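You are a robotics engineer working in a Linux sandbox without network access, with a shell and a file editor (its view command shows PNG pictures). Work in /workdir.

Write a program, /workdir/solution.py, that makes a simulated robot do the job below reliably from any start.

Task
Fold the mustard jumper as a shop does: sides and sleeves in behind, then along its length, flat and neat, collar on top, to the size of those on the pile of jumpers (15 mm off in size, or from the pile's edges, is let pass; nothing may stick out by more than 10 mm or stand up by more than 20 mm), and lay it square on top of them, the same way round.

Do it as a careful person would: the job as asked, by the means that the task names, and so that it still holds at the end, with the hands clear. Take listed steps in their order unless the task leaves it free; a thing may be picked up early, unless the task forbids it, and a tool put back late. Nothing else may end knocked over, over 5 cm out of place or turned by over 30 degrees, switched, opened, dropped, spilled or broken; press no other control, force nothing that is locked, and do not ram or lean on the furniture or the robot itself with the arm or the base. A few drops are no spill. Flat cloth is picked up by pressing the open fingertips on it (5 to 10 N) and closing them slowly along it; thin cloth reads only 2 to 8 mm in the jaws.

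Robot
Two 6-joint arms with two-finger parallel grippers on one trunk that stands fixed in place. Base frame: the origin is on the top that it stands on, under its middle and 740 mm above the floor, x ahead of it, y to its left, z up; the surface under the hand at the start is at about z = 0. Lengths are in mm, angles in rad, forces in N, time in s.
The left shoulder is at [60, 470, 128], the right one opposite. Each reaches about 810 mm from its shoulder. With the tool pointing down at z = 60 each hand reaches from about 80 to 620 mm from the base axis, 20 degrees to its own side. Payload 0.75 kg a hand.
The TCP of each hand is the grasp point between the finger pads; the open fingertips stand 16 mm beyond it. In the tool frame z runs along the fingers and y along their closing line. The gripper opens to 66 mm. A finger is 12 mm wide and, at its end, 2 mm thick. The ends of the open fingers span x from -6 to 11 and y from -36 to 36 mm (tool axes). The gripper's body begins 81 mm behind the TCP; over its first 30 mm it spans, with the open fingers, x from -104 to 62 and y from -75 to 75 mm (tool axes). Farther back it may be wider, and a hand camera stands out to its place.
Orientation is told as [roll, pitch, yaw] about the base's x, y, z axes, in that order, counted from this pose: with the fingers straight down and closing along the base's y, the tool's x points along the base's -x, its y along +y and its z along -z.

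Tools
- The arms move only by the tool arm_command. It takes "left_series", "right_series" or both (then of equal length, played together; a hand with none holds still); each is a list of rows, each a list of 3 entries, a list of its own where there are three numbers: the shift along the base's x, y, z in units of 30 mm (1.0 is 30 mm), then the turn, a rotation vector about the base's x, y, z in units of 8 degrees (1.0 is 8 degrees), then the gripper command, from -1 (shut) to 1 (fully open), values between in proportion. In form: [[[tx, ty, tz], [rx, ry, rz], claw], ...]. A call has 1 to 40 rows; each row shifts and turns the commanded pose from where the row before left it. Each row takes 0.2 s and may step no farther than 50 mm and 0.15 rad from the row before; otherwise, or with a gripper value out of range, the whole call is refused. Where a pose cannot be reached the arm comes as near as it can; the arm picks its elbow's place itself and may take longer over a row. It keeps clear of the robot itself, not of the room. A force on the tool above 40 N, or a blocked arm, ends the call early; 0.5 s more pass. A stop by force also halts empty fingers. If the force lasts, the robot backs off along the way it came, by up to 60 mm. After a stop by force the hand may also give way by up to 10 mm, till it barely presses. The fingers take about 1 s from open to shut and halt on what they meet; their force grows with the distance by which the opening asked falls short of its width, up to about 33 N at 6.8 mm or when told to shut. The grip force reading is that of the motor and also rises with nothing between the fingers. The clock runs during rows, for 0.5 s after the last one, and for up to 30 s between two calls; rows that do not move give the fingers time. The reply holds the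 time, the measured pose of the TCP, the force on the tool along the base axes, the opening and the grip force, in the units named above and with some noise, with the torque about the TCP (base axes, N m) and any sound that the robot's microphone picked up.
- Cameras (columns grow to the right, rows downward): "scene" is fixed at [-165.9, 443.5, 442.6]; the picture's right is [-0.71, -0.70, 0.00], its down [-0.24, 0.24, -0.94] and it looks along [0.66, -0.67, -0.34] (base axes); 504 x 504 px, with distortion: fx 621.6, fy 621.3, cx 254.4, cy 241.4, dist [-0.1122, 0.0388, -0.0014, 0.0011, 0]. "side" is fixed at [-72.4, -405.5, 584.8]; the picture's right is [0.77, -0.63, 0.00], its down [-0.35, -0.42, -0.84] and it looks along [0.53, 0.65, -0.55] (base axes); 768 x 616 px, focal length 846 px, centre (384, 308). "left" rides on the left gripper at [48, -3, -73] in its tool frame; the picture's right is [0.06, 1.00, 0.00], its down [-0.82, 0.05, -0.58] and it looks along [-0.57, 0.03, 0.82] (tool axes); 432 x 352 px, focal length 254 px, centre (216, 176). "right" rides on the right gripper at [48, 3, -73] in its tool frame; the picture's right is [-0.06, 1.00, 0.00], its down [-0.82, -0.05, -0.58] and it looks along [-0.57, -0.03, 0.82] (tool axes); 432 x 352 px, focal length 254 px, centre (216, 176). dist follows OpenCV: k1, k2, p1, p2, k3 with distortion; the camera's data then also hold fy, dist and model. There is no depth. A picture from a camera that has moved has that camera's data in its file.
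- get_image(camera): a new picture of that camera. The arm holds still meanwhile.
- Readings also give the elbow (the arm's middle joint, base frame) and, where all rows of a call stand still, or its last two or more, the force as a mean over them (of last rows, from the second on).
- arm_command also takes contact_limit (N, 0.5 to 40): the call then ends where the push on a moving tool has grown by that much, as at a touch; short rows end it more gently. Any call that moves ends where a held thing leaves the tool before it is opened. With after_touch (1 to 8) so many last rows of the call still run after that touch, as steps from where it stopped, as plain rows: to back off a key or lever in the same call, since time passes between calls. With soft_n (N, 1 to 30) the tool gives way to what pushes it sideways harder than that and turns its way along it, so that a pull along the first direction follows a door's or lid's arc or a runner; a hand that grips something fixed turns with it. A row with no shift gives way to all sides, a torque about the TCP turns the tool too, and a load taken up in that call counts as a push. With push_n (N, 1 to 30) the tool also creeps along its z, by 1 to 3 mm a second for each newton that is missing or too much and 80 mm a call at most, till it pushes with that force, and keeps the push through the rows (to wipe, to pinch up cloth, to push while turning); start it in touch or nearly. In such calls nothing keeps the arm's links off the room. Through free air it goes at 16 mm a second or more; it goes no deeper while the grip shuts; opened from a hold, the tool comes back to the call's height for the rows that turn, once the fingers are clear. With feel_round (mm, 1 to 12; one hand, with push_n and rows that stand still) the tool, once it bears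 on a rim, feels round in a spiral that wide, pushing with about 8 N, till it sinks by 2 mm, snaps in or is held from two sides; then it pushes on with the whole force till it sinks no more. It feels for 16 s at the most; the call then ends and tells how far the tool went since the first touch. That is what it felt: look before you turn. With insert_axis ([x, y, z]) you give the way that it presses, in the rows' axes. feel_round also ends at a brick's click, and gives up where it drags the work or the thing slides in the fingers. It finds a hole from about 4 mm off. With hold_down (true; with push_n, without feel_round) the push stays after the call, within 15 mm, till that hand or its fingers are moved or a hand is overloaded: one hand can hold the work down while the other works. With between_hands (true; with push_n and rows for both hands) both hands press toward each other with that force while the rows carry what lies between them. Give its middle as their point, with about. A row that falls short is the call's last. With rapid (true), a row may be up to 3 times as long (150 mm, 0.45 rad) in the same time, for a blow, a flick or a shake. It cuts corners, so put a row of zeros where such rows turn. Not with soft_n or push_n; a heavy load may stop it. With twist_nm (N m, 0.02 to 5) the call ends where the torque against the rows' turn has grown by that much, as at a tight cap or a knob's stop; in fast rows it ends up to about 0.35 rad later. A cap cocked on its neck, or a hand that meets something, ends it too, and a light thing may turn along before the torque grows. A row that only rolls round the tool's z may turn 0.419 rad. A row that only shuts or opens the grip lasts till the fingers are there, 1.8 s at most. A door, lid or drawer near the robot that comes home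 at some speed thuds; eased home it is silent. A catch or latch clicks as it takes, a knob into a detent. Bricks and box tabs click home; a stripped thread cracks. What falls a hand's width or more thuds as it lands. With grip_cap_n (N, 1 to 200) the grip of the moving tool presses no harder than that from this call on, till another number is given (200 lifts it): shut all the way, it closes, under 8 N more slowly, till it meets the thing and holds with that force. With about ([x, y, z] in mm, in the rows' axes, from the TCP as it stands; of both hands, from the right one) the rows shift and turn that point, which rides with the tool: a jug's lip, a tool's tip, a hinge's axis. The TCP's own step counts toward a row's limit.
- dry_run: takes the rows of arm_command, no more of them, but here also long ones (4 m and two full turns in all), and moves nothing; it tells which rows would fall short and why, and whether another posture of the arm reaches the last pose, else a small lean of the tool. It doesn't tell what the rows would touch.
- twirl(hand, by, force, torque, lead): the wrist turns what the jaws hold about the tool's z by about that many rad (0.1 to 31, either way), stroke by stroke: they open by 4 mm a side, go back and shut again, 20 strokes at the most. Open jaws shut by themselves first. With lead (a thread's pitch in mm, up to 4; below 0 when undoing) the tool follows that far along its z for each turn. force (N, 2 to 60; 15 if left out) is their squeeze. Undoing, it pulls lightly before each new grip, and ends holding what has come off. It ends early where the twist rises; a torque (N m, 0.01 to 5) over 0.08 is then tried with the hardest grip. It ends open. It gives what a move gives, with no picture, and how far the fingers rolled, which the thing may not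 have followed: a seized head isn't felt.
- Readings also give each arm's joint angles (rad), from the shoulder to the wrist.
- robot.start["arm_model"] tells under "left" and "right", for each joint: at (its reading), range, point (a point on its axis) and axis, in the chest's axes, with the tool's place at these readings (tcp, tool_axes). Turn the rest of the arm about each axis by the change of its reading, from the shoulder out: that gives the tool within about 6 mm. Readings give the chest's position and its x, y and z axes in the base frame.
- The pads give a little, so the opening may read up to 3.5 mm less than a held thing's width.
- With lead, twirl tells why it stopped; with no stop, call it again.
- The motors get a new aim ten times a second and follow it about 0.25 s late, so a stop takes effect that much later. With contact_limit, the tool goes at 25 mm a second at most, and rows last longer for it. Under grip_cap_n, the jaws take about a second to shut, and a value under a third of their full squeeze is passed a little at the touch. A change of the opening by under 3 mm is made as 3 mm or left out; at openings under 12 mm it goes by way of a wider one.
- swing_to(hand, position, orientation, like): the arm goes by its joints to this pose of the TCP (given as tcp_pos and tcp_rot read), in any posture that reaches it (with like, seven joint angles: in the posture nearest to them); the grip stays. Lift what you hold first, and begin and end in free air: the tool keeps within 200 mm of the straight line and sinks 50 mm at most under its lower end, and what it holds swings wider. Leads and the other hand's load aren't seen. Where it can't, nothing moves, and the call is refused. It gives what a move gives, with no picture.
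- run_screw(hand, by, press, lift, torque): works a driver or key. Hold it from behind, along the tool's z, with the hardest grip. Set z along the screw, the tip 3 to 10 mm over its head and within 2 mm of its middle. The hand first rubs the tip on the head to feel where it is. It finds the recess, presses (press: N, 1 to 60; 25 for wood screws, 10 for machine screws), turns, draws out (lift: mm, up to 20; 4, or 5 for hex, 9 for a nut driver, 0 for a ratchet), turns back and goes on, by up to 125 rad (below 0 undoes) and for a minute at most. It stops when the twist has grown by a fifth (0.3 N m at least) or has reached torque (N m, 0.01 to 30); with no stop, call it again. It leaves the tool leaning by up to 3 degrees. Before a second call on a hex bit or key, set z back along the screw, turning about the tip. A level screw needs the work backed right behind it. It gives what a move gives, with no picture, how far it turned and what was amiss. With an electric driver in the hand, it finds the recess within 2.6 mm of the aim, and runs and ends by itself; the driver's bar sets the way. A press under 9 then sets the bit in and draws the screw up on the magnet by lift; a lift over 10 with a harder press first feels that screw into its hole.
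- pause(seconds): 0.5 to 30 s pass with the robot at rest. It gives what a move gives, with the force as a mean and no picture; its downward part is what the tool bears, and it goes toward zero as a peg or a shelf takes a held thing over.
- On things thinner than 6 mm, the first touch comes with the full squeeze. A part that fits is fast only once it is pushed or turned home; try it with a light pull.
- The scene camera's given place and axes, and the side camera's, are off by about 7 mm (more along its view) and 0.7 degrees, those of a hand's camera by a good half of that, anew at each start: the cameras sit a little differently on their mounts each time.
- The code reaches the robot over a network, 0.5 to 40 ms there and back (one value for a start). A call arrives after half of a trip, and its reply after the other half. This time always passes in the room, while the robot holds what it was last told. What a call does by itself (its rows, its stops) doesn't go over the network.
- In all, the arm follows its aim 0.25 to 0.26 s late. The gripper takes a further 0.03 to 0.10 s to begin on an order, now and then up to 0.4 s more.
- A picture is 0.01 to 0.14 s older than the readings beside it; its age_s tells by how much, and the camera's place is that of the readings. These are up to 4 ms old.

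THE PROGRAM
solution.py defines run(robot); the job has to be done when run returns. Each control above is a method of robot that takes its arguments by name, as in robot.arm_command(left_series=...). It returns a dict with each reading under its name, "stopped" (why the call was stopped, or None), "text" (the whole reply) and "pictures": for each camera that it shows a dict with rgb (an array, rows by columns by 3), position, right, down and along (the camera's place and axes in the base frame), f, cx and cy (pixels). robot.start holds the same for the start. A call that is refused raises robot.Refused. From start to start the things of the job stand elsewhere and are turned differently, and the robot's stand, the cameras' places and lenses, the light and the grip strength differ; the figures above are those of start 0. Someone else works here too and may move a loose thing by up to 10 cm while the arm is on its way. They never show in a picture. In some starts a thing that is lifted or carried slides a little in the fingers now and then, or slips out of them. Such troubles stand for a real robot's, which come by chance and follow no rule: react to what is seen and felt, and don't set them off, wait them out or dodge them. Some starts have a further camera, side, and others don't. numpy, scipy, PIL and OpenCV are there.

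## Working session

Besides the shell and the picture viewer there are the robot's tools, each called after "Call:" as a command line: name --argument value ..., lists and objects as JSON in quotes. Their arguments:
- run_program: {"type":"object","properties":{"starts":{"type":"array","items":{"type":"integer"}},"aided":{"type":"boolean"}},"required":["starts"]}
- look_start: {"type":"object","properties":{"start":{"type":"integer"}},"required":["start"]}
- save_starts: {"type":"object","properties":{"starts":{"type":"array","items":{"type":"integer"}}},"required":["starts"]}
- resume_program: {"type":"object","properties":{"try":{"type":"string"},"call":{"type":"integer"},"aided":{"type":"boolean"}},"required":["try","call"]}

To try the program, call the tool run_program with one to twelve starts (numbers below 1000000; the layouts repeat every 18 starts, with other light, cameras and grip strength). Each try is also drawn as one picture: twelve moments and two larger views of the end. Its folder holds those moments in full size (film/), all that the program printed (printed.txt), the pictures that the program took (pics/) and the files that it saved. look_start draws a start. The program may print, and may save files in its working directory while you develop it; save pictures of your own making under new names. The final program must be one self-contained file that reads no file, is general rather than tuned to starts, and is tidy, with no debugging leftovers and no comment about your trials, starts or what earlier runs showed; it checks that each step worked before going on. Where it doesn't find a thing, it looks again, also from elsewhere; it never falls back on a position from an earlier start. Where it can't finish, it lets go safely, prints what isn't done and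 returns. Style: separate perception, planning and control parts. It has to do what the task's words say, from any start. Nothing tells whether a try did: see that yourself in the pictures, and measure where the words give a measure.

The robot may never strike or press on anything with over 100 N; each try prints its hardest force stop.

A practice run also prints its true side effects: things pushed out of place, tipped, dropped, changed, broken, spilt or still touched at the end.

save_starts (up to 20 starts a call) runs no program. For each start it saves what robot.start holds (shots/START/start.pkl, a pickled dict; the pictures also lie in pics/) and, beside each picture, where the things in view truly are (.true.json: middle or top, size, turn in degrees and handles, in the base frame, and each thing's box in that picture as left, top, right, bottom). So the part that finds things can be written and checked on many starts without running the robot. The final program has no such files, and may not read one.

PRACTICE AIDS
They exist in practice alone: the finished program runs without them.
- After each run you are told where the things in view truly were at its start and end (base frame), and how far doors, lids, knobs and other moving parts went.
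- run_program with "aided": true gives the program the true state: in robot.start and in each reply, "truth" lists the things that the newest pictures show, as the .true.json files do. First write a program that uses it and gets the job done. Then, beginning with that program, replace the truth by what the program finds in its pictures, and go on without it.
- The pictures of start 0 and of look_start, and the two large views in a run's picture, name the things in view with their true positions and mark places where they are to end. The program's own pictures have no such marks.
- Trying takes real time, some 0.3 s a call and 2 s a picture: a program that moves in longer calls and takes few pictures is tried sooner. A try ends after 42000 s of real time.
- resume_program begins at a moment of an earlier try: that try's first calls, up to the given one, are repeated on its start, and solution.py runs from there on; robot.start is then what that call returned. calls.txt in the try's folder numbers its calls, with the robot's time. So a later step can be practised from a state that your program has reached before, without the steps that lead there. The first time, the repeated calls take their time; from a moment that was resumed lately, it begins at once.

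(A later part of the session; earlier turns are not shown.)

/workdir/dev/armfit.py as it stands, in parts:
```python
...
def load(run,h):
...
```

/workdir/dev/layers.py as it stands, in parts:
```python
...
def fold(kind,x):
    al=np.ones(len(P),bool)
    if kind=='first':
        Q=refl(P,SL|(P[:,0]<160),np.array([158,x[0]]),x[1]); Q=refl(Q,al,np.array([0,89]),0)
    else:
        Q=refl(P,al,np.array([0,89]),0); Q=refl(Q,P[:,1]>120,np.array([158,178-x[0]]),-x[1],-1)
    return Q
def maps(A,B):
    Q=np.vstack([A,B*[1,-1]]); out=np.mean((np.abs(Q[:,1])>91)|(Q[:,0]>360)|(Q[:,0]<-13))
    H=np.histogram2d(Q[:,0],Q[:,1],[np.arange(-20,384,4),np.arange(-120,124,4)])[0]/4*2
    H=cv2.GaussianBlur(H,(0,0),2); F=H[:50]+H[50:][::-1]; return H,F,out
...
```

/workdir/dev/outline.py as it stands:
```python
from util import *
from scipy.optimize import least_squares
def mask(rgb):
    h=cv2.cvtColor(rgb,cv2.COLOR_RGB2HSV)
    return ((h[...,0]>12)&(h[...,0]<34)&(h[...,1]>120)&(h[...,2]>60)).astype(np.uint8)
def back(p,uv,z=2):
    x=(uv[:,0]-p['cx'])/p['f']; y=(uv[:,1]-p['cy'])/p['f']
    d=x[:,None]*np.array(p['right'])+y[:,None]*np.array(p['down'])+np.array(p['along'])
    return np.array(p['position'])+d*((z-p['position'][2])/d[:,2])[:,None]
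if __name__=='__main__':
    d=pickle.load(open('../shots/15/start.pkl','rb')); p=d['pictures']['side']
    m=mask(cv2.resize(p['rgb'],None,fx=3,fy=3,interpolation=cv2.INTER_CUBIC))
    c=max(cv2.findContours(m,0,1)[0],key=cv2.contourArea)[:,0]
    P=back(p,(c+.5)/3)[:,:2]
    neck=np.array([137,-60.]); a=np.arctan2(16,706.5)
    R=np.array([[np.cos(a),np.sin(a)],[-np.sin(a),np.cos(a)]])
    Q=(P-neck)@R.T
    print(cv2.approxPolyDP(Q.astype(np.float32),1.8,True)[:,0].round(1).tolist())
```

View /tmp/s.png

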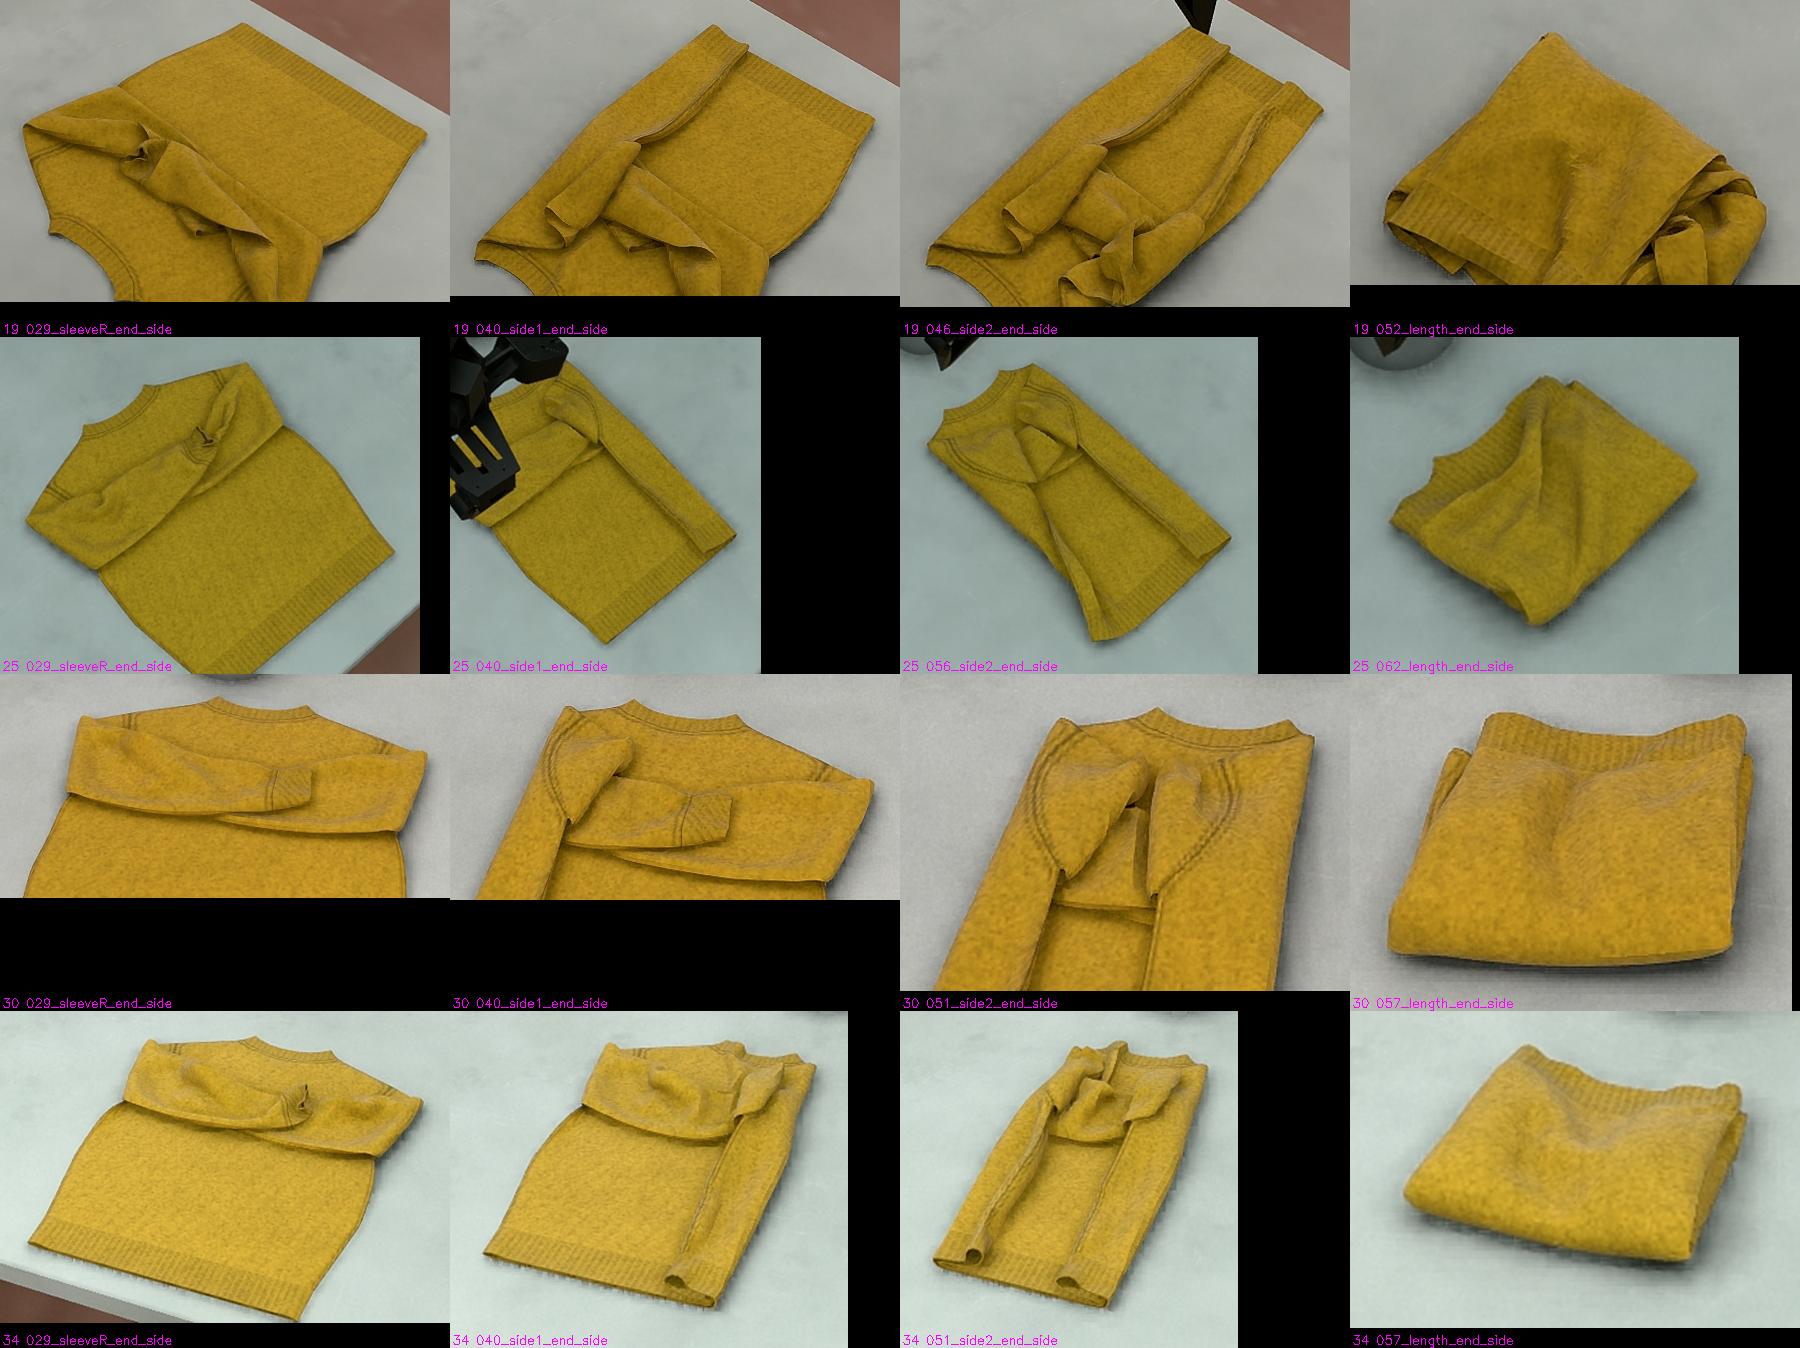

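```bash
cd /workdir/dev; A=.75 python3 sheet.py 021_start26,021_start32,021_start27,021_start23 'side2_end_*,length_end_*,lay_laid_*,lay_end_*' 4 1800; cd ..; for s in 26 32 27 23 30; do echo "#### $s"; grep -v "slid\|TEXT" runs/021_start$s/log.txt | cut -c1-190 | awk '/== lay/,/== square/'; done
```

```text
#### 26
== lay call 244 t 286 real 2167
  top (338,176,5.5) 172x166 h65  T:M neck[382, -177, 2] c[287, -146, 15] top42 b(343,176,6) r(340,166,7) g(346,165,5)
  packet (294,-144,-10.4) 166x164 h0  T:M neck[382, -177, 2] c[287, -146, 15] top42 b(343,176,6) r(340,166,7) g(346,165,5)
  across [-86, 85] [-78, 85] [-83, 81] along [-83, 85] [-82, 85] [-85, 81] [-83, 84] [-78, 82]
  press |l [242, -70, 7] e[1, -3, 18] F8 g45.8 |r [214, -193, 12] e[1, 2, 13] F7 g45.8
  hold |l [244, -70, 5] e[3, -3, 16] F9 g4.8 |r [215, -194, 11] e[2, 1, 12] F6 g6.9
  hold |l [382, 246, 108] e[-5, 0, 5] F-1 g4.6 |r [396, 116, 105] e[-3, 0, 3] F0 g6.1
== square call 267 t 318 real 2595
#### 32
== lay call 218 t 255 real 1896
  top (337,169,-15.2) 171x167 h66  T:M neck[370, -192, 2] c[286, -142, 13] top38 b(341,166,-15) r(336,170,-14) g(342,163,-17)
  packet (300,-146,-28.3) 173x168 h0  T:M neck[370, -192, 2] c[286, -142, 13] top38 b(341,166,-15) r(336,170,-14) g(342,163,-17)
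  across [-87, 86] [-83, 85] [-85, 83] along [-82, 90] [-85, 91] [-89, 84] [-87, 89] [-86, 88]
  press |l [267, -54, 11] e[0, -2, 10] F11 g45.9 |r [209, -167, 12] e[2, 4, 10] F9 g45.6
  hold |l [266, -54, 10] e[-1, -2, 9] F6 g7.6 |r [207, -166, 12] e[0, 6, 11] F9 g7.8
  hold |l [407, 215, 111] e[-4, -2, 8] F-1 g7.0 |r [374, 89, 102] e[-2, 1, -1] F1 g7.3
== square call 242 t 291 real 2412
#### 27
== lay call 228 t 266 real 1935
  top (339,168,5.3) 168x163 h70  T:M neck[369, -162, 2] c[278, -144, 12] top34 b(341,166,6) r(337,157,7) g(344,156,4)
  packet (295,-145,-11.0) 172x177 h0  T:M neck[369, -162, 2] c[278, -144, 12] top34 b(341,166,6) r(337,157,7) g(344,156,4)
  across [-90, 91] [-92, 88] [-82, 87] along [-85, 87] [-85, 88] [-88, 86] [-86, 88] [-85, 84]
  press |l [239, -65, 9] e[2, -5, 19] F10 g45.4 |r [214, -198, 11] e[3, 2, 14] F8 g45.6
  hold |l [240, -65, 6] e[4, -4, 17] F8 g5.6 |r [215, -198, 11] e[4, 2, 14] F9 g9.5
  hold |l [387, 241, 114] e[-3, -2, 6] F-1 g5.3 |r [400, 104, 113] e[-4, 1, 5] F1 g8.4
== square call 253 t 295 real 2367
#### 23
== lay call 218 t 253 real 1801
  top (342,172,-22.5) 169x165 h68  T:M neck[363, -199, 2] c[288, -135, 13] top36 b(350,176,-22) r(348,179,-21) g(352,172,-24)
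  packet (293,-144,-41.0) 171x167 h0  T:M neck[363, -199, 2] c[288, -135, 13] top36 b(350,176,-22) r(348,179,-21) g(352,172,-24)
  across [-85, 86] [-85, 82] [-83, 84] along [-82, 92] [-86, 89] [-88, 80] [-86, 88] [-85, 89]
  press |l [284, -50, 9] e[3, -4, 14] F12 g45.5 |r [200, -144, 12] e[2, 2, 11] F10 g45.5
  hold |l [286, -51, 9] e[5, -5, 14] F9 g6.9 |r [199, -145, 11] e[2, 1, 10] F5 g6.6
  hold |l [422, 208, 111] e[1, -2, 5] F-1 g5.3 |r [371, 87, 109] e[0, -1, 3] F1 g5.9
== square call 241 t 285 real 2200
#### 30
== lay call 226 t 273 real 2084
  top (337,169,-2.2) 169x165 h69  T:M neck[366, -190, 1] c[280, -145, 12] top38 b(338,169,-2) r(332,169,-1) g(336,164,-3)
  packet (296,-145,-17.8) 171x174 h0  T:M neck[366, -190, 1] c[280, -145, 12] top38 b(338,169,-2) r(332,169,-1) g(336,164,-3)
  across [-86, 88] [-87, 88] [-91, 88] along [-84, 91] [-85, 90] [-88, 83] [-86, 86] [-84, 87]
  press |l [249, -61, 9] e[1, -4, 13] F8 g45.6 |r [210, -182, 13] e[1, 3, 16] F8 g45.6
  hold |l [250, -61, 7] e[1, -4, 11] F8 g6.8 |r [211, -183, 12] e[3, 2, 15] F10 g6.8
  hold |l [392, 231, 108] e[-5, -2, 2] F-1 g6.5 |r [390, 98, 110] e[-2, -1, 4] F0 g6.1
== square call 251 t 310 real 2583
```

View /tmp/s.png

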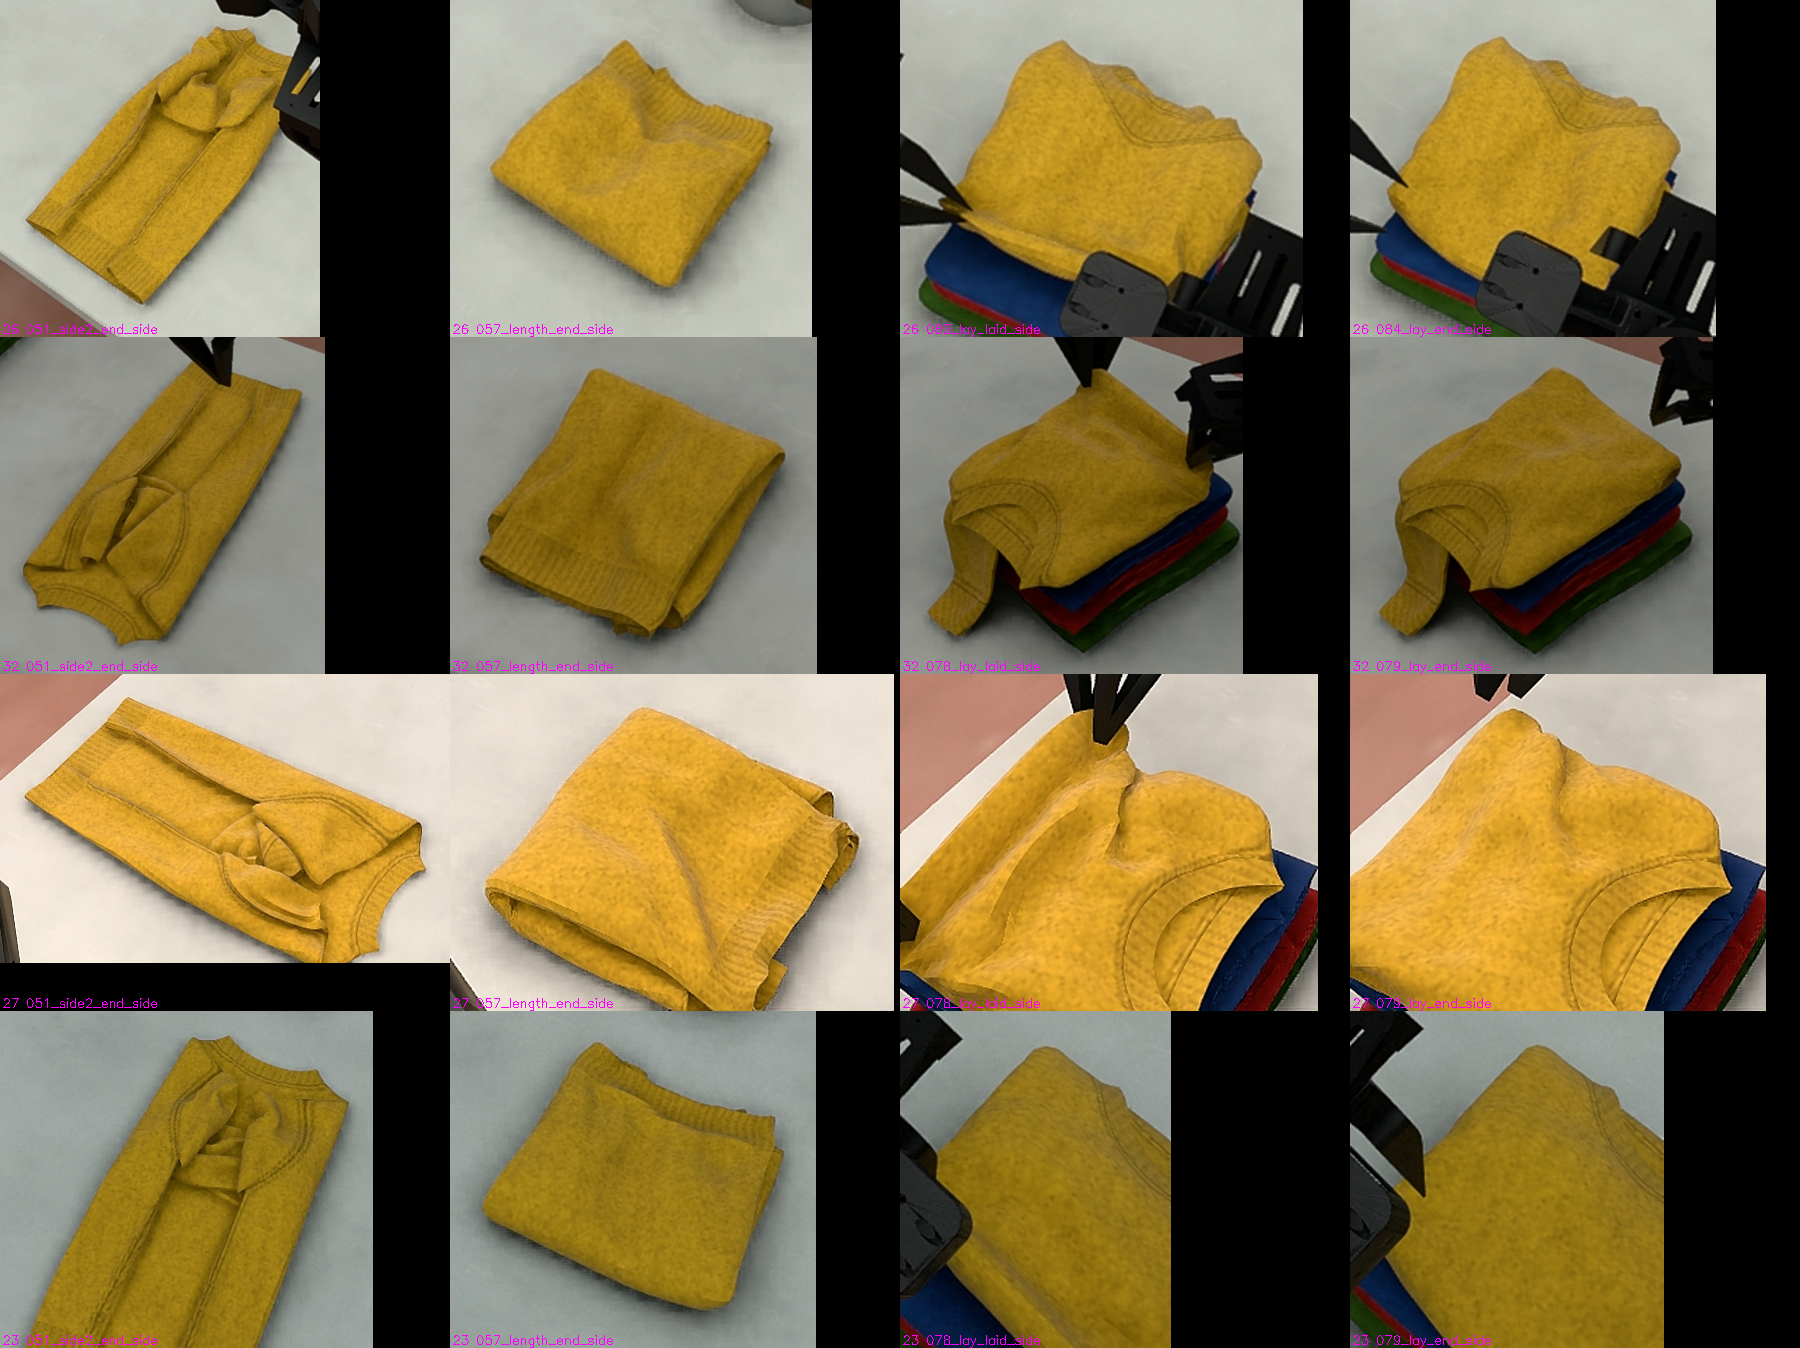

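```bash
cd /workdir; for s in 19 23 25 26 27 30 32 34; do echo "#### $s"; grep "==\|press\|hold\|  cal" runs/021_start$s/log.txt | cut -c1-170 | awk '/== cal/,/== turn/' | grep -v "g6[56]\|==" | awk '/hold/{c++; if(c%2==0) next} {print}'; done
```

```text
#### 19
  cal (170,4,-0.3) [ 1.2 -1.6  2.2 -1.7  0.3  0.2  0.2 -0.2 -0.1] [ 7.4 -0.3 -5.1] [-0.3 -0.4  1.8  2.2  3.7 -1.1  0.1 -0.6  0.8] [2.2 2.3 9.7]  T:M neck[184, 0, 2] c[367
  press |l [437, 359, 0] e[4, -1, 13] F10 g30.1
  hold |l [438, 357, 0] e[5, -4, 12] F11 g1.8
  press |r [424, -359, 1] e[1, 0, 13] F10 g30.1
  hold |r [425, -355, 1] e[2, 4, 13] F17 g2.5
  press |r [208, 153, 1] e[3, 4, 14] F8 g30.1 |l [472, 114, -3] e[4, -3, 13] F11 g29.9
  hold |r [210, 154, 0] e[5, 5, 14] F7 g2.8 |l [473, 110, -3] e[4, -6, 13] F12 g3.2
  press |l [223, -172, 0] e[5, 0, 6] F7 g29.7 |r [476, -124, 0] e[2, 0, 11] F10 g29.9
  hold |l [222, -171, -1] e[4, 0, 6] F2 g2.3 |r [474, -120, 0] e[0, 4, 11] F13 g2.3
  press |l [509, 48, 0] e[3, -4, 14] F6 g31.7 |r [506, -71, 5] e[2, 2, 6] F9 g32.0
  hold |l [508, 44, 0] e[2, -8, 13] F9 g2.3 |r [504, -70, 4] e[1, 4, 6] F6 g3.9
#### 23
  cal (228,-151,2.4) [-1.8 -1.2  0.4  5.3  1.4 -1.8  0.1  0.2 -0.2] [ 2.4 -1.4 -6.5] [ 0.7  0.3 -0.2 -1.7  0.8  1.4  0.1  0.  -0.7] [-0.4  4.8 -3.6]  T:M neck[234, -150, 
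  press |l [476, 221, 2] e[4, -1, 11] F12 g30.0
  hold |l [474, 218, 2] e[3, -3, 11] F9 g2.3
  press |r [501, -504, -2] e[1, -1, 7] F8 g30.0
  hold |r [501, -504, -2] e[1, 0, 7] F8 g2.0
  press |r [208, 130, 2] e[3, 3, 10] F10 g30.4 |l [471, 84, 1] e[1, -1, 13] F8 g29.7
  hold |r [210, 130, 2] e[5, 3, 9] F6 g3.6 |l [471, 82, 1] e[1, -2, 13] F12 g2.3
  press |l [200, -140, 3] e[0, 0, 11] F9 g30.0 |r [469, -99, -2] e[3, 2, 8] F14 g29.0
  hold |l [202, -139, 3] e[3, 1, 10] F4 g3.6 |r [468, -96, -3] e[2, 4, 8] F13 g2.3
  press |l [494, 76, 6] e[1, -1, 13] F7 g31.7 |r [495, -47, 1] e[3, 4, 15] F9 g32.0
  hold |l [494, 75, 6] e[1, -2, 13] F6 g2.6 |r [493, -44, 1] e[1, 7, 15] F9 g4.6
#### 25
  cal (221,-60,-0.4) [ 0.4 -1.5  1.1 -1.4 -1.3 -0.4  0.1  0.  -0.6] [ 2.4 -2.2 -1.5] [ 0.5  0.4 -1.  -0.3  0.2  0.9  0.   0.1 -0.1] [-0.9  2.3 -0.5]  T:M neck[223, -63, 2
  press |l [485, 300, 0] e[1, -1, 11] F14 g30.1
  hold |l [484, 296, 0] e[0, -5, 11] F14 g2.3
  press |r [474, -421, 1] e[1, 1, 13] F12 g30.2
  hold |r [475, -418, 0] e[2, 4, 13] F18 g4.7
  press |r [208, 124, 4] e[2, 2, 11] F8 g30.4 |l [478, 82, -1] e[5, -3, 11] F11 g29.7
  hold |r [213, 125, 3] e[7, 3, 10] F9 g3.1 |l [477, 77, -1] e[4, -7, 11] F12 g3.6
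  press |l [207, -173, 4] e[0, -4, 17] F12 g29.9 |r [468, -99, 0] e[2, 2, 7] F6 g29.9
  hold |l [213, -172, 3] e[6, -2, 16] F10 g1.6 |r [467, -97, 0] e[1, 4, 6] F12 g3.4
  hold |r [466, -74, 30] e[0, 0, 0] F1 g3.4
  press |l [216, -177, 3] e[1, -4, 17] F7 g30.2 |r [467, -84, 0] e[1, 2, 17] F15 g29.7
  hold |l [204, -16, 10] e[-1, -2, -4] F1 g1.6 |r [465, -81, 19] e[0, -3, 6] F-1 g3.2
  press |l [489, 78, 4] e[2, -3, 22] F11 g32.0 |r [493, -86, 4] e[2, 3, 17] F8 g31.9
  hold |l [156, 60, 42] e[2, 0, 15] F2 g3.8 |r [172, -105, 42] e[2, 2, 15] F2 g1.6
#### 26
  cal (115,-80,6.2) [-0.6 -1.4  1.4  2.4  0.2  2.6  0.1 -0.  -0.2] [-0.5  2.6 -2.4] [ 1.3  0.2  0.5 -1.7  1.   0.5 -0.  -0.3  0.5] [ 4.6  1.6 -1.4]  T:M neck[123, -82, 2]
  press |l [336, 308, 1] e[0, -1, 11] F7 g30.0
  hold |l [335, 307, 1] e[-1, -2, 11] F15 g2.1
  press |r [415, -408, 2] e[5, 2, 12] F11 g30.2
  hold |r [416, -406, 2] e[6, 3, 12] F15 g2.3
  press |r [203, 137, 3] e[2, 3, 11] F8 g29.6 |l [460, 88, -1] e[4, -2, 10] F13 g29.6
  hold |r [204, 137, 3] e[3, 3, 11] F5 g3.1 |l [459, 86, -1] e[2, -5, 10] F9 g3.1
  press |l [205, -157, 1] e[2, -2, 9] F6 g29.6 |r [464, -101, 2] e[3, 2, 8] F11 g29.6
  hold |l [207, -158, 1] e[4, -3, 8] F5 g2.7 |r [463, -100, 2] e[2, 3, 8] F7 g3.1
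  press |l [497, 62, 2] e[3, -2, 16] F7 g32.1 |r [491, -65, 7] e[3, 4, 14] F9 g32.1
  hold |l [496, 60, 2] e[2, -4, 15] F10 g2.7 |r [488, -62, 6] e[1, 7, 14] F9 g5.0
#### 27
  cal (129,4,0.3) [-1.5 -1.5  0.9  3.4  0.4 -0.8  0.2  0.1 -0.7] [ 5.3 -1.2 -5.4] [ 0.7 -0.   0.9  1.  -0.7  2.  -0.  -0.3  0.6] [ 1.6 -0.8  3. ]  T:M neck[134, 0, 2] c[3
  press |l [394, 360, 0] e[5, -1, 11] F12 g30.2
  hold |l [394, 357, 0] e[5, -3, 11] F12 g2.5
  press |r [377, -370, 2] e[2, 0, 15] F16 g30.2
  hold |r [376, -367, 1] e[1, 4, 14] F18 g2.5
  press |r [191, 119, 5] e[2, 3, 12] F9 g30.0 |l [462, 91, -3] e[4, -3, 8] F10 g29.4
  hold |r [193, 120, 5] e[4, 3, 12] F6 g3.4 |l [462, 90, -3] e[3, -4, 8] F9 g3.9
  press |l [209, -176, 2] e[1, -2, 10] F6 g30.2 |r [464, -99, 3] e[4, 3, 9] F9 g29.7
  hold |l [211, -175, 2] e[4, -2, 9] F5 g1.7 |r [464, -97, 3] e[4, 6, 9] F13 g3.6
  press |l [490, 76, 1] e[1, -2, 14] F8 g32.2 |r [496, -44, 8] e[4, 5, 16] F15 g31.9
  hold |l [490, 75, 0] e[1, -4, 14] F7 g4.2 |r [494, -41, 8] e[2, 7, 16] F8 g3.4
#### 30
  cal (82,52,0.3) [-0.5 -1.3  1.   1.7 -1.6  1.6  0.1  0.1 -0.1] [ 4.1 -1.7 -5.8] [ 0.1 -0.3  1.6  1.4 -1.7 -0.3  0.  -0.3  0.5] [ 2.7  0.6 -3.7]  T:M neck[84, 50, 2] c[2
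  press |l [343, 412, 1] e[1, 0, 9] F12 g30.4
  hold |l [343, 409, 1] e[1, -2, 9] F19 g2.7
  press |r [345, -304, 1] e[5, 4, 11] F6 g30.0
  hold |r [344, -303, 1] e[4, 4, 11] F6 g2.3
  press |l [188, -117, 2] e[1, 1, 10] F9 g30.0 |r [457, -86, 1] e[2, 2, 13] F8 g29.3
  hold |l [192, -117, 2] e[4, 1, 10] F8 g2.3 |r [457, -83, 2] e[2, 6, 13] F13 g3.4
  press |r [194, 139, 5] e[2, 2, 13] F11 g30.0 |l [457, 103, 0] e[-1, -1, 10] F9 g30.0
  hold |r [197, 139, 5] e[6, 2, 12] F7 g3.0 |l [457, 100, 0] e[0, -4, 10] F14 g2.3
  press |l [488, 53, 3] e[2, -2, 11] F8 g31.9 |r [494, -75, 7] e[3, 1, 14] F7 g32.3
  hold |l [488, 51, 3] e[2, -4, 11] F8 g2.7 |r [493, -74, 7] e[2, 2, 14] F6 g3.8
#### 32
  cal (160,-131,-10.3) [ 0.5 -1.2  2.5 -2.  -0.7  2.5  0.1 -0.2  0.5] [ 4.9 -2.2 -5.8] [ 1.3  0.4 -0.2 -0.9 -0.8  2.7 -0.  -0.1  0.1] [-5.3  4.3  2.6]  T:M neck[162, -136
  press |l [485, 176, 1] e[4, -4, 16] F15 g30.0
  hold |l [483, 171, 0] e[2, -8, 15] F15 g2.2
  press |r [348, -529, 1] e[0, -1, 6] F8 g30.2
  hold |r [349, -529, 1] e[1, 0, 6] F15 g2.2
  press |r [195, 122, 4] e[1, 1, -1] F10 g30.8 |l [466, 93, 1] e[3, -2, 13] F7 g29.7
  hold |r [199, 121, 3] e[4, 0, -1] F9 g2.8 |l [465, 92, 1] e[3, -2, 13] F7 g2.5
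  press |l [214, -173, 8] e[2, -2, 15] F10 g29.7 |r [466, -97, 1] e[0, 2, 8] F14 g29.7
  hold |l [217, -172, 7] e[4, -1, 15] F5 g1.7 |r [465, -93, 1] e[-1, 6, 8] F14 g3.4
  press |l [490, 86, 5] e[2, -1, 17] F8 g31.6 |r [497, -35, 7] e[1, 3, 14] F10 g32.2
  hold |l [489, 85, 4] e[1, -2, 17] F9 g3.9 |r [496, -33, 7] e[0, 6, 14] F11 g3.6
#### 34
  cal (250,5,0.9) [ 0.8 -0.1 -0.4 -1.4  0.8  2.7  0.1  0.1 -0.1] [-3.8 -4.4 -0.4] [ 1.  -0.1  1.4 -3.2  1.  -0.1  0.  -0.3  0.1] [-0.4  6.2  3. ]  T:M neck[258, 7, 2] c[4
  press |l [505, 372, 0] e[0, 0, 10] F8 g30.0
  hold |l [505, 370, 0] e[0, -2, 10] F9 g2.4
  press |r [518, -344, -2] e[4, 3, 10] F11 g30.0
  hold |r [518, -343, -2] e[4, 4, 10] F7 g2.2
  press |r [210, 142, 6] e[0, 3, 13] F8 g30.0 |l [478, 98, 0] e[1, -1, 11] F16 g29.8
  hold |r [214, 141, 5] e[4, 2, 13] F11 g2.6 |l [478, 95, 0] e[1, -4, 11] F9 g3.6
  press |l [203, -145, 8] e[-2, -2, 9] F6 g30.0 |r [467, -92, 0] e[2, 3, 11] F14 g29.8
  hold |l [205, -146, 7] e[0, -2, 9] F6 g2.6 |r [467, -90, 0] e[2, 4, 11] F11 g4.3
  press |l [496, 80, 5] e[3, -2, 18] F11 g32.2 |r [497, -43, 4] e[3, 4, 11] F14 g32.4
  hold |l [495, 80, 4] e[3, -3, 17] F9 g2.4 |r [495, -40, 4] e[1, 7, 11] F11 g4.3
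```

```bash
cd /workdir/dev; A=.62 FULL=1 python3 sheet.py 021 'sleeveL_left@2,sleeveR_right@1' 4 1800
```

```text
(no output)
```

View /tmp/s.png

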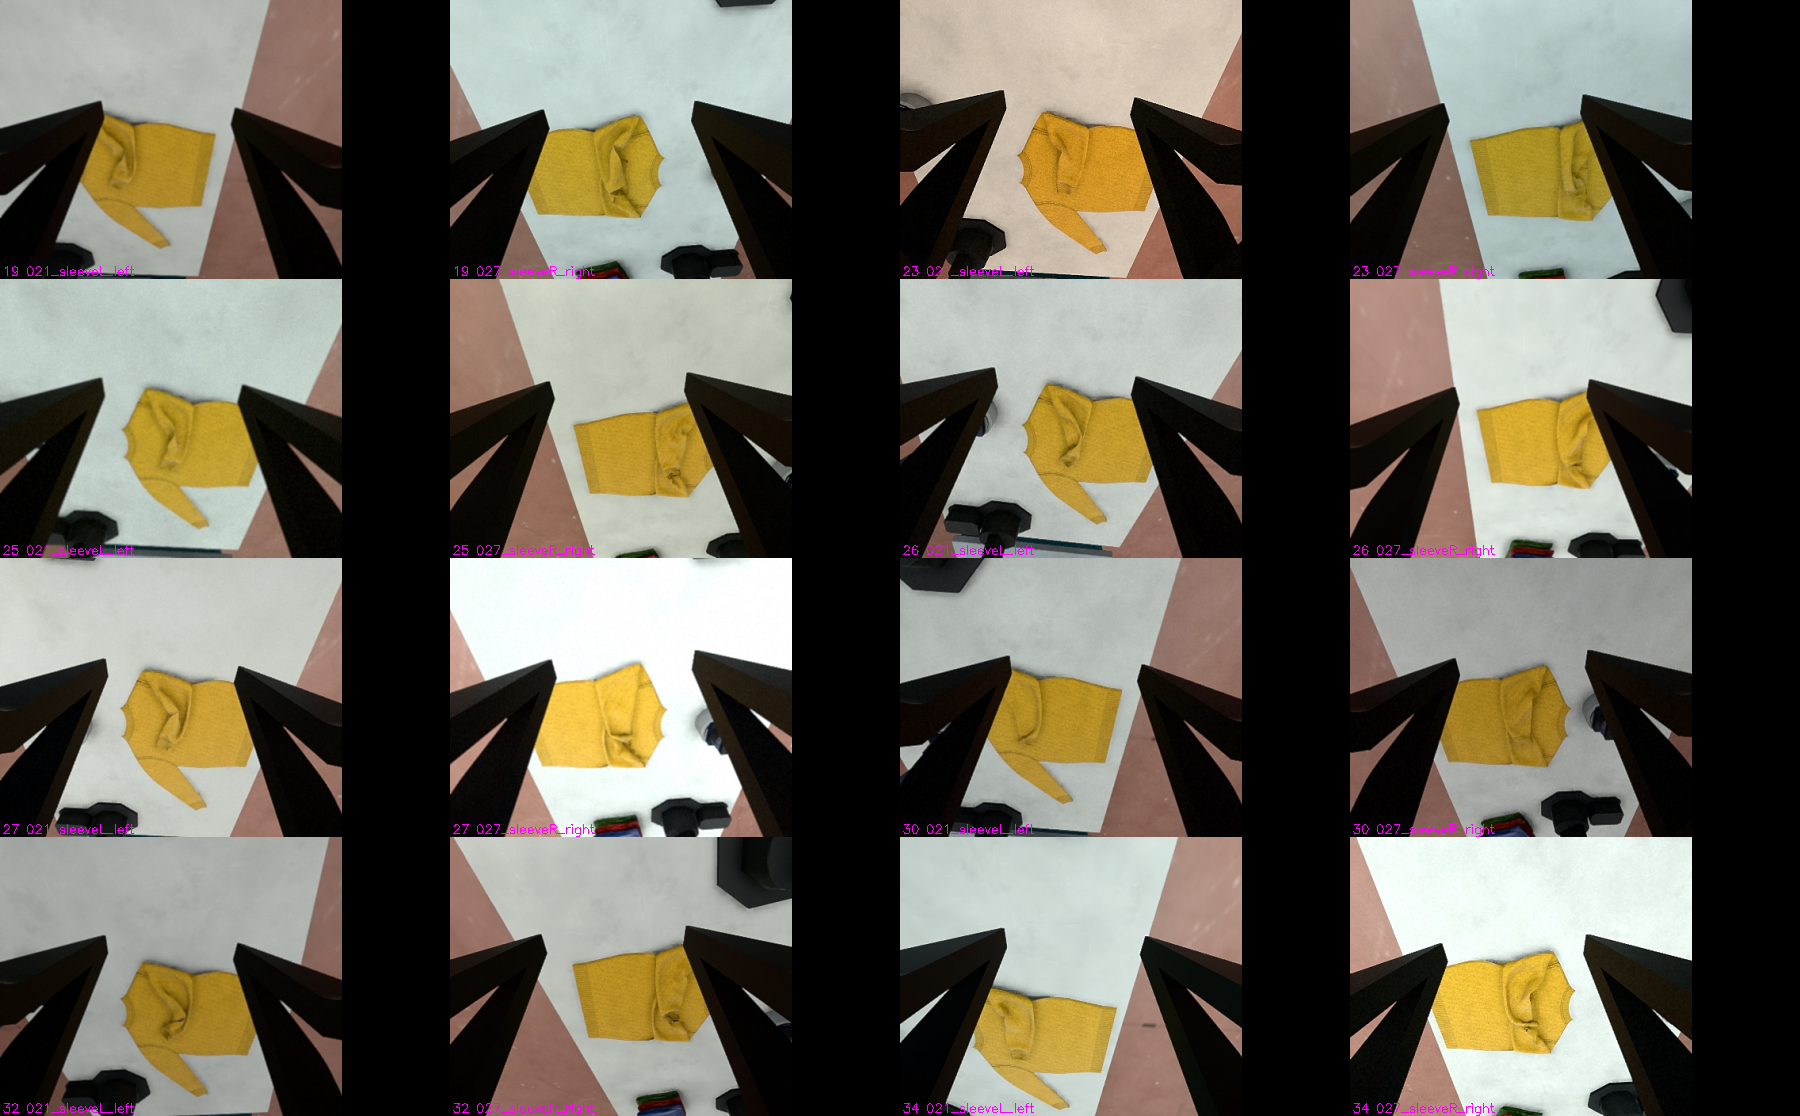

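```bash
cd /workdir/dev; head -40 camerr.py; cat util.py | head -30; cat layers.py | head -30; ls ../runs | head -30
```

```text
from outline import *
from scipy.spatial.transform import Rotation as Rot
from scipy.spatial import cKDTree
import glob
H=np.array([(1,0),(-1,22),(-12,49),(2,64),(36,150),(50,177),(70,208),(85,231),(120,267),(155,302),(200,343),(247,384),(284,353),(266,319),(158,155),(168,153),(243,153),(330,136),(367,133),(367,0)],float)
O=np.vstack([H,(H*[1,-1])[::-1][1:]])
def dense(O,st=.5):
    return np.vstack([np.linspace(a,b,max(2,int(np.linalg.norm(b-a)/st)),endpoint=False) for a,b in zip(O[:-1],O[1:])])
def world(t):
    n=np.array(t['neck'][:2]); c=np.array(t['own_corners'])[:,:2]; v=c[0]-c[1]; v/=np.linalg.norm(v); u=np.array([v[1],-v[0]])
    D=dense(O); return n+D[:,:1]*u+D[:,1:]*v
def edge(p):
    big=cv2.resize(p['rgb'],None,fx=2,fy=2,interpolation=cv2.INTER_CUBIC)
    m=mask(big); dark=cv2.dilate((big.max(2)<75).astype(np.uint8),np.ones((13,13)))
    dark[:5]=dark[-5:]=1; dark[:,:5]=dark[:,-5:]=1
    c=np.vstack([c[:,0] for c in cv2.findContours(m,0,1)[0] if cv2.contourArea(c)>3000])
    c=c[dark[c[:,1],c[:,0]]==0]
    return (c[::3]+.5)/2
def adj(p,x):
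    R=Rot.from_rotvec(x[3:]).as_matrix(); q=dict(p)
    q['position']=np.array(p['position'])+x[:3]
    for k in('right','down','along'): q[k]=R@np.array(p[k])
    return q
def fit(p,W):
    T=cKDTree(W); uv=edge(p)
    x=np.zeros(6)
    for sc in (20,5,1):
        x=least_squares(lambda x:np.r_[T.query(back(adj(p,x),uv)[:,:2])[0]/2,x[:3]/15,x[3:]/.1],x,loss='soft_l1',f_scale=sc,x_scale=[1,1,1,.003,.003,.003],diff_step=None).x
    return x,np.median(T.query(back(adj(p,x),uv)[:,:2])[0])
if __name__=='__main__':
  for s in range(18):
    d=pickle.load(open(f'../shots/{s}/start.pkl','rb'))
    t=[t for f in glob.glob(f'../shots/{s}/pics/*.true.json') for t in json.load(open(f))['things'] if 'must' in t['name']][0]
    W=world(t)
    for h in('left','right'):
        p=d['pictures'][h]; x,e=fit(p,W)
        tip=np.array(d[h+'_tcp_pos'])-p['position']
        print(s,h,x[:3].round(1),np.degrees(x[3:]).round(1),round(e,2),'tcp err',(x[:3]+np.cross(x[3:],tip)).round(1))
import numpy as np, cv2, json, pickle
def project(p, P):
    P=np.asarray(P,float)
    d=P-np.asarray(p['position'])
    z=d@np.asarray(p['along']); 
    z=np.where(z>1,z,np.nan)
    x=(d@np.asarray(p['right']))/z; y=(d@np.asarray(p['down']))/z
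    if p.get('dist') is not None:
        k1,k2,p1,p2,k3=p['dist']; r2=x*x+y*y
        g=1+k1*r2+k2*r2**2+k3*r2**3
        x,y=x*g+2*p1*x*y+p2*(r2+2*x*x), y*g+p1*(r2+2*y*y)+2*p2*x*y
    return np.stack([p['cx']+p['f']*x, p['cy']+p.get('fy',p['f'])*y],-1)
def rect(p,z=2,x0=-50,x1=700,y0=-600,y1=750,s=1.0,grid=True):
    xs=np.arange(x1,x0,-1/s); ys=np.arange(y1,y0,-1/s)
    X,Y=np.meshgrid(xs,ys,indexing='ij')
    uv=np.nan_to_num(project(p,np.stack([X,Y,np.full_like(X,z)],-1)),nan=-10).astype(np.float32)
    im=cv2.remap(p['rgb'],uv[...,0]-.5,uv[...,1]-.5,cv2.INTER_LINEAR)
    if grid:
        for x in range(int(np.ceil(x0/50)*50),int(x1),50):
            r=min(int((x1-x)*s),im.shape[0]-1); im[r,::4]=(0,0,255); cv2.putText(im,str(x),(2,r-2),0,.4,(255,0,0),1)
        for y in range(int(np.ceil(y0/50)*50),int(y1),50):
            c=int((y1-y)*s)
            if c<im.shape[1]: im[::4,c]=(0,0,255); cv2.putText(im,str(y),(c+1,12),0,.4,(255,0,0),1)
    return im
def loadpic(path):
    p=json.load(open(path.replace('.png','.json'))); p['rgb']=cv2.imread(path)[:,:,::-1].copy(); return p
def save(n,im): cv2.imwrite(n,im[:,:,::-1])
import numpy as np, cv2
from camerr import O
from scipy.optimize import differential_evolution
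m=np.zeros((420,800),np.uint8); cv2.fillPoly(m,[np.round((O+[20,400])[:,::-1]).astype(np.int32)],1)
P=np.argwhere(m[::2,::2])*2.-[20,400]; P=P[P[:,1]>0]
def refl(P,sel,a,ang,side=1,loss=4):
    n=np.array([-np.sin(np.radians(ang)),np.cos(np.radians(ang))])*side; d=(P-a)@n; k=sel&(d>0); Q=P.copy(); Q[k]-=np.outer(np.maximum(2*d[k]-loss,0),n); return Q
SL=P[:,1]>153
def fold(kind,x):
    al=np.ones(len(P),bool)
    if kind=='first':
        Q=refl(P,SL|(P[:,0]<160),np.array([158,x[0]]),x[1]); Q=refl(Q,al,np.array([0,89]),0)
    else:
        Q=refl(P,al,np.array([0,89]),0); Q=refl(Q,P[:,1]>120,np.array([158,178-x[0]]),-x[1],-1)
    return Q
def maps(A,B):
    Q=np.vstack([A,B*[1,-1]]); out=np.mean((np.abs(Q[:,1])>91)|(Q[:,0]>360)|(Q[:,0]<-13))
    H=np.histogram2d(Q[:,0],Q[:,1],[np.arange(-20,384,4),np.arange(-120,124,4)])[0]/4*2
    H=cv2.GaussianBlur(H,(0,0),2); F=H[:50]+H[50:][::-1]; return H,F,out
if __name__=='__main__':
  ims=[]
  for kind in('first','after'):
    def cost(x):
        H,F,out=maps(fold(kind,x[:2]),fold(kind,x[2:])); return F.max()+out*3000
    r=differential_evolution(cost,[(153,280),(-45,60)]*2,maxiter=25,popsize=12,seed=0,polish=False); print(kind,r.x.round(),r.fun)
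    for x in (r.x,)+({'first':([153,0]*2,[155,10]*2,[235,0]*2,[155,-19]*2),'after':([245,0]*2,[230,15]*2,[205,18]*2)}[kind]):
        H,F,out=maps(fold(kind,x[:2]),fold(kind,x[2:])); print(kind,np.round(x),F.max().round(1),round(out,4))
        im=cv2.applyColorMap(np.clip(np.vstack([H,F])*14,0,255).astype(np.uint8),cv2.COLORMAP_TURBO); ims.append(cv2.resize(im,None,fx=3,fy=3))
  cv2.imwrite('/tmp/s.png',np.hstack(ims))
002_start1
003_start0
004_start6
005_start0
005_start1
005_start3
005_start9
006_start15
006_start6
006_start7
006_start9
007_start0
008_start27
008_start45
008_start63
008_start9
009_start45
010_start9
011_start9
012_start9
013_start9
014_start9
015_start9
016_start9
017_start9
018_start9
019_start9
020_start9
021_start19
021_start23
```

```bash
cd /workdir/dev; cat > lay2.py <<'E'
from layers import *
ims=[]
for x in ([157,-19]*2,[157,-10]*2,[157,-5]*2,[157,0]*2,[157,6]*2,[157,12]*2,[157,20]*2,[157,10,157,-5],[180,0]*2,[180,10]*2):
    H,F,out=maps(fold('first',x[:2]),fold('first',x[2:])); print(x,F.max().round(1),np.percentile(F[F>1],[50,90]).round(1),round(out,4))
    im=cv2.applyColorMap(np.clip(np.vstack([H,F])*14,0,255).astype(np.uint8),cv2.COLORMAP_TURBO); ims.append(cv2.resize(im,None,fx=3,fy=3))
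cv2.imwrite('/tmp/s.png',np.hstack(ims))
E
python3 lay2.py
```

```text
[157, -19, 157, -19] 14.0 [ 7.9 13. ] 0.0104
[157, -10, 157, -10] 15.4 [ 7.8 12.5] 0.0104
[157, -5, 157, -5] 15.4 [ 7.6 13.7] 0.0104
[157, 0, 157, 0] 15.6 [ 7.8 13.5] 0.0104
[157, 6, 157, 6] 15.9 [ 7.6 13.4] 0.0104
[157, 12, 157, 12] 16.0 [ 6.6 13.6] 0.0104
[157, 20, 157, 20] 15.9 [ 6.1 14.2] 0.021
[157, 10, 157, -5] 17.2 [ 7.4 13.1] 0.0104
[180, 0, 180, 0] 15.9 [ 7.8 12.5] 0.0104
[180, 10, 180, 10] 13.8 [ 8.2 12.5] 0.0104
```

View /tmp/s.png

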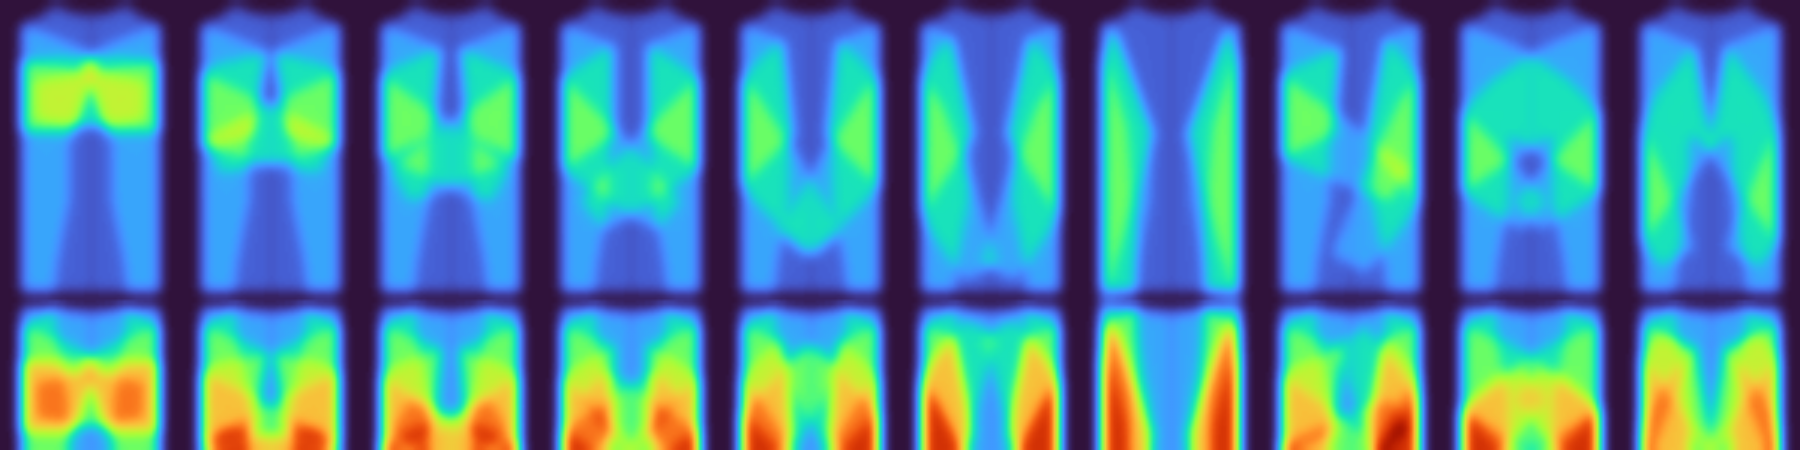

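```bash
cd /workdir/dev; cat > tips.py <<'E'
import pickle,glob,cv2,numpy as np,sys
ims=[]
for s in (19,23,25,27):
  for f in sorted(glob.glob(f'../runs/021_start{s}/00[01]_cal_*.pkl')):
    d=pickle.load(open(f,'rb')); p=d['raw']; print(s,p['rgb'].shape,p['f'],p['cx'],p['cy'],p.get('dist'))
    im=p['rgb'][95:185,80:350]; ims.append(cv2.resize(im,None,fx=3.3,fy=3.3,interpolation=cv2.INTER_CUBIC))
cv2.imwrite('/tmp/s.png',np.vstack([np.hstack(ims[i:i+2]) for i in range(0,8,2)])[:,:,::-1])
E
python3 tips.py
```

```text
19 (352, 432, 3) 253.7 216.0 176.0 None
19 (352, 432, 3) 253.7 216.0 176.0 None
23 (352, 432, 3) 253.7 216.0 176.0 None
23 (352, 432, 3) 253.7 216.0 176.0 None
25 (352, 432, 3) 253.7 216.0 176.0 None
25 (352, 432, 3) 253.7 216.0 176.0 None
27 (352, 432, 3) 253.7 216.0 176.0 None
27 (352, 432, 3) 253.7 216.0 176.0 None
```

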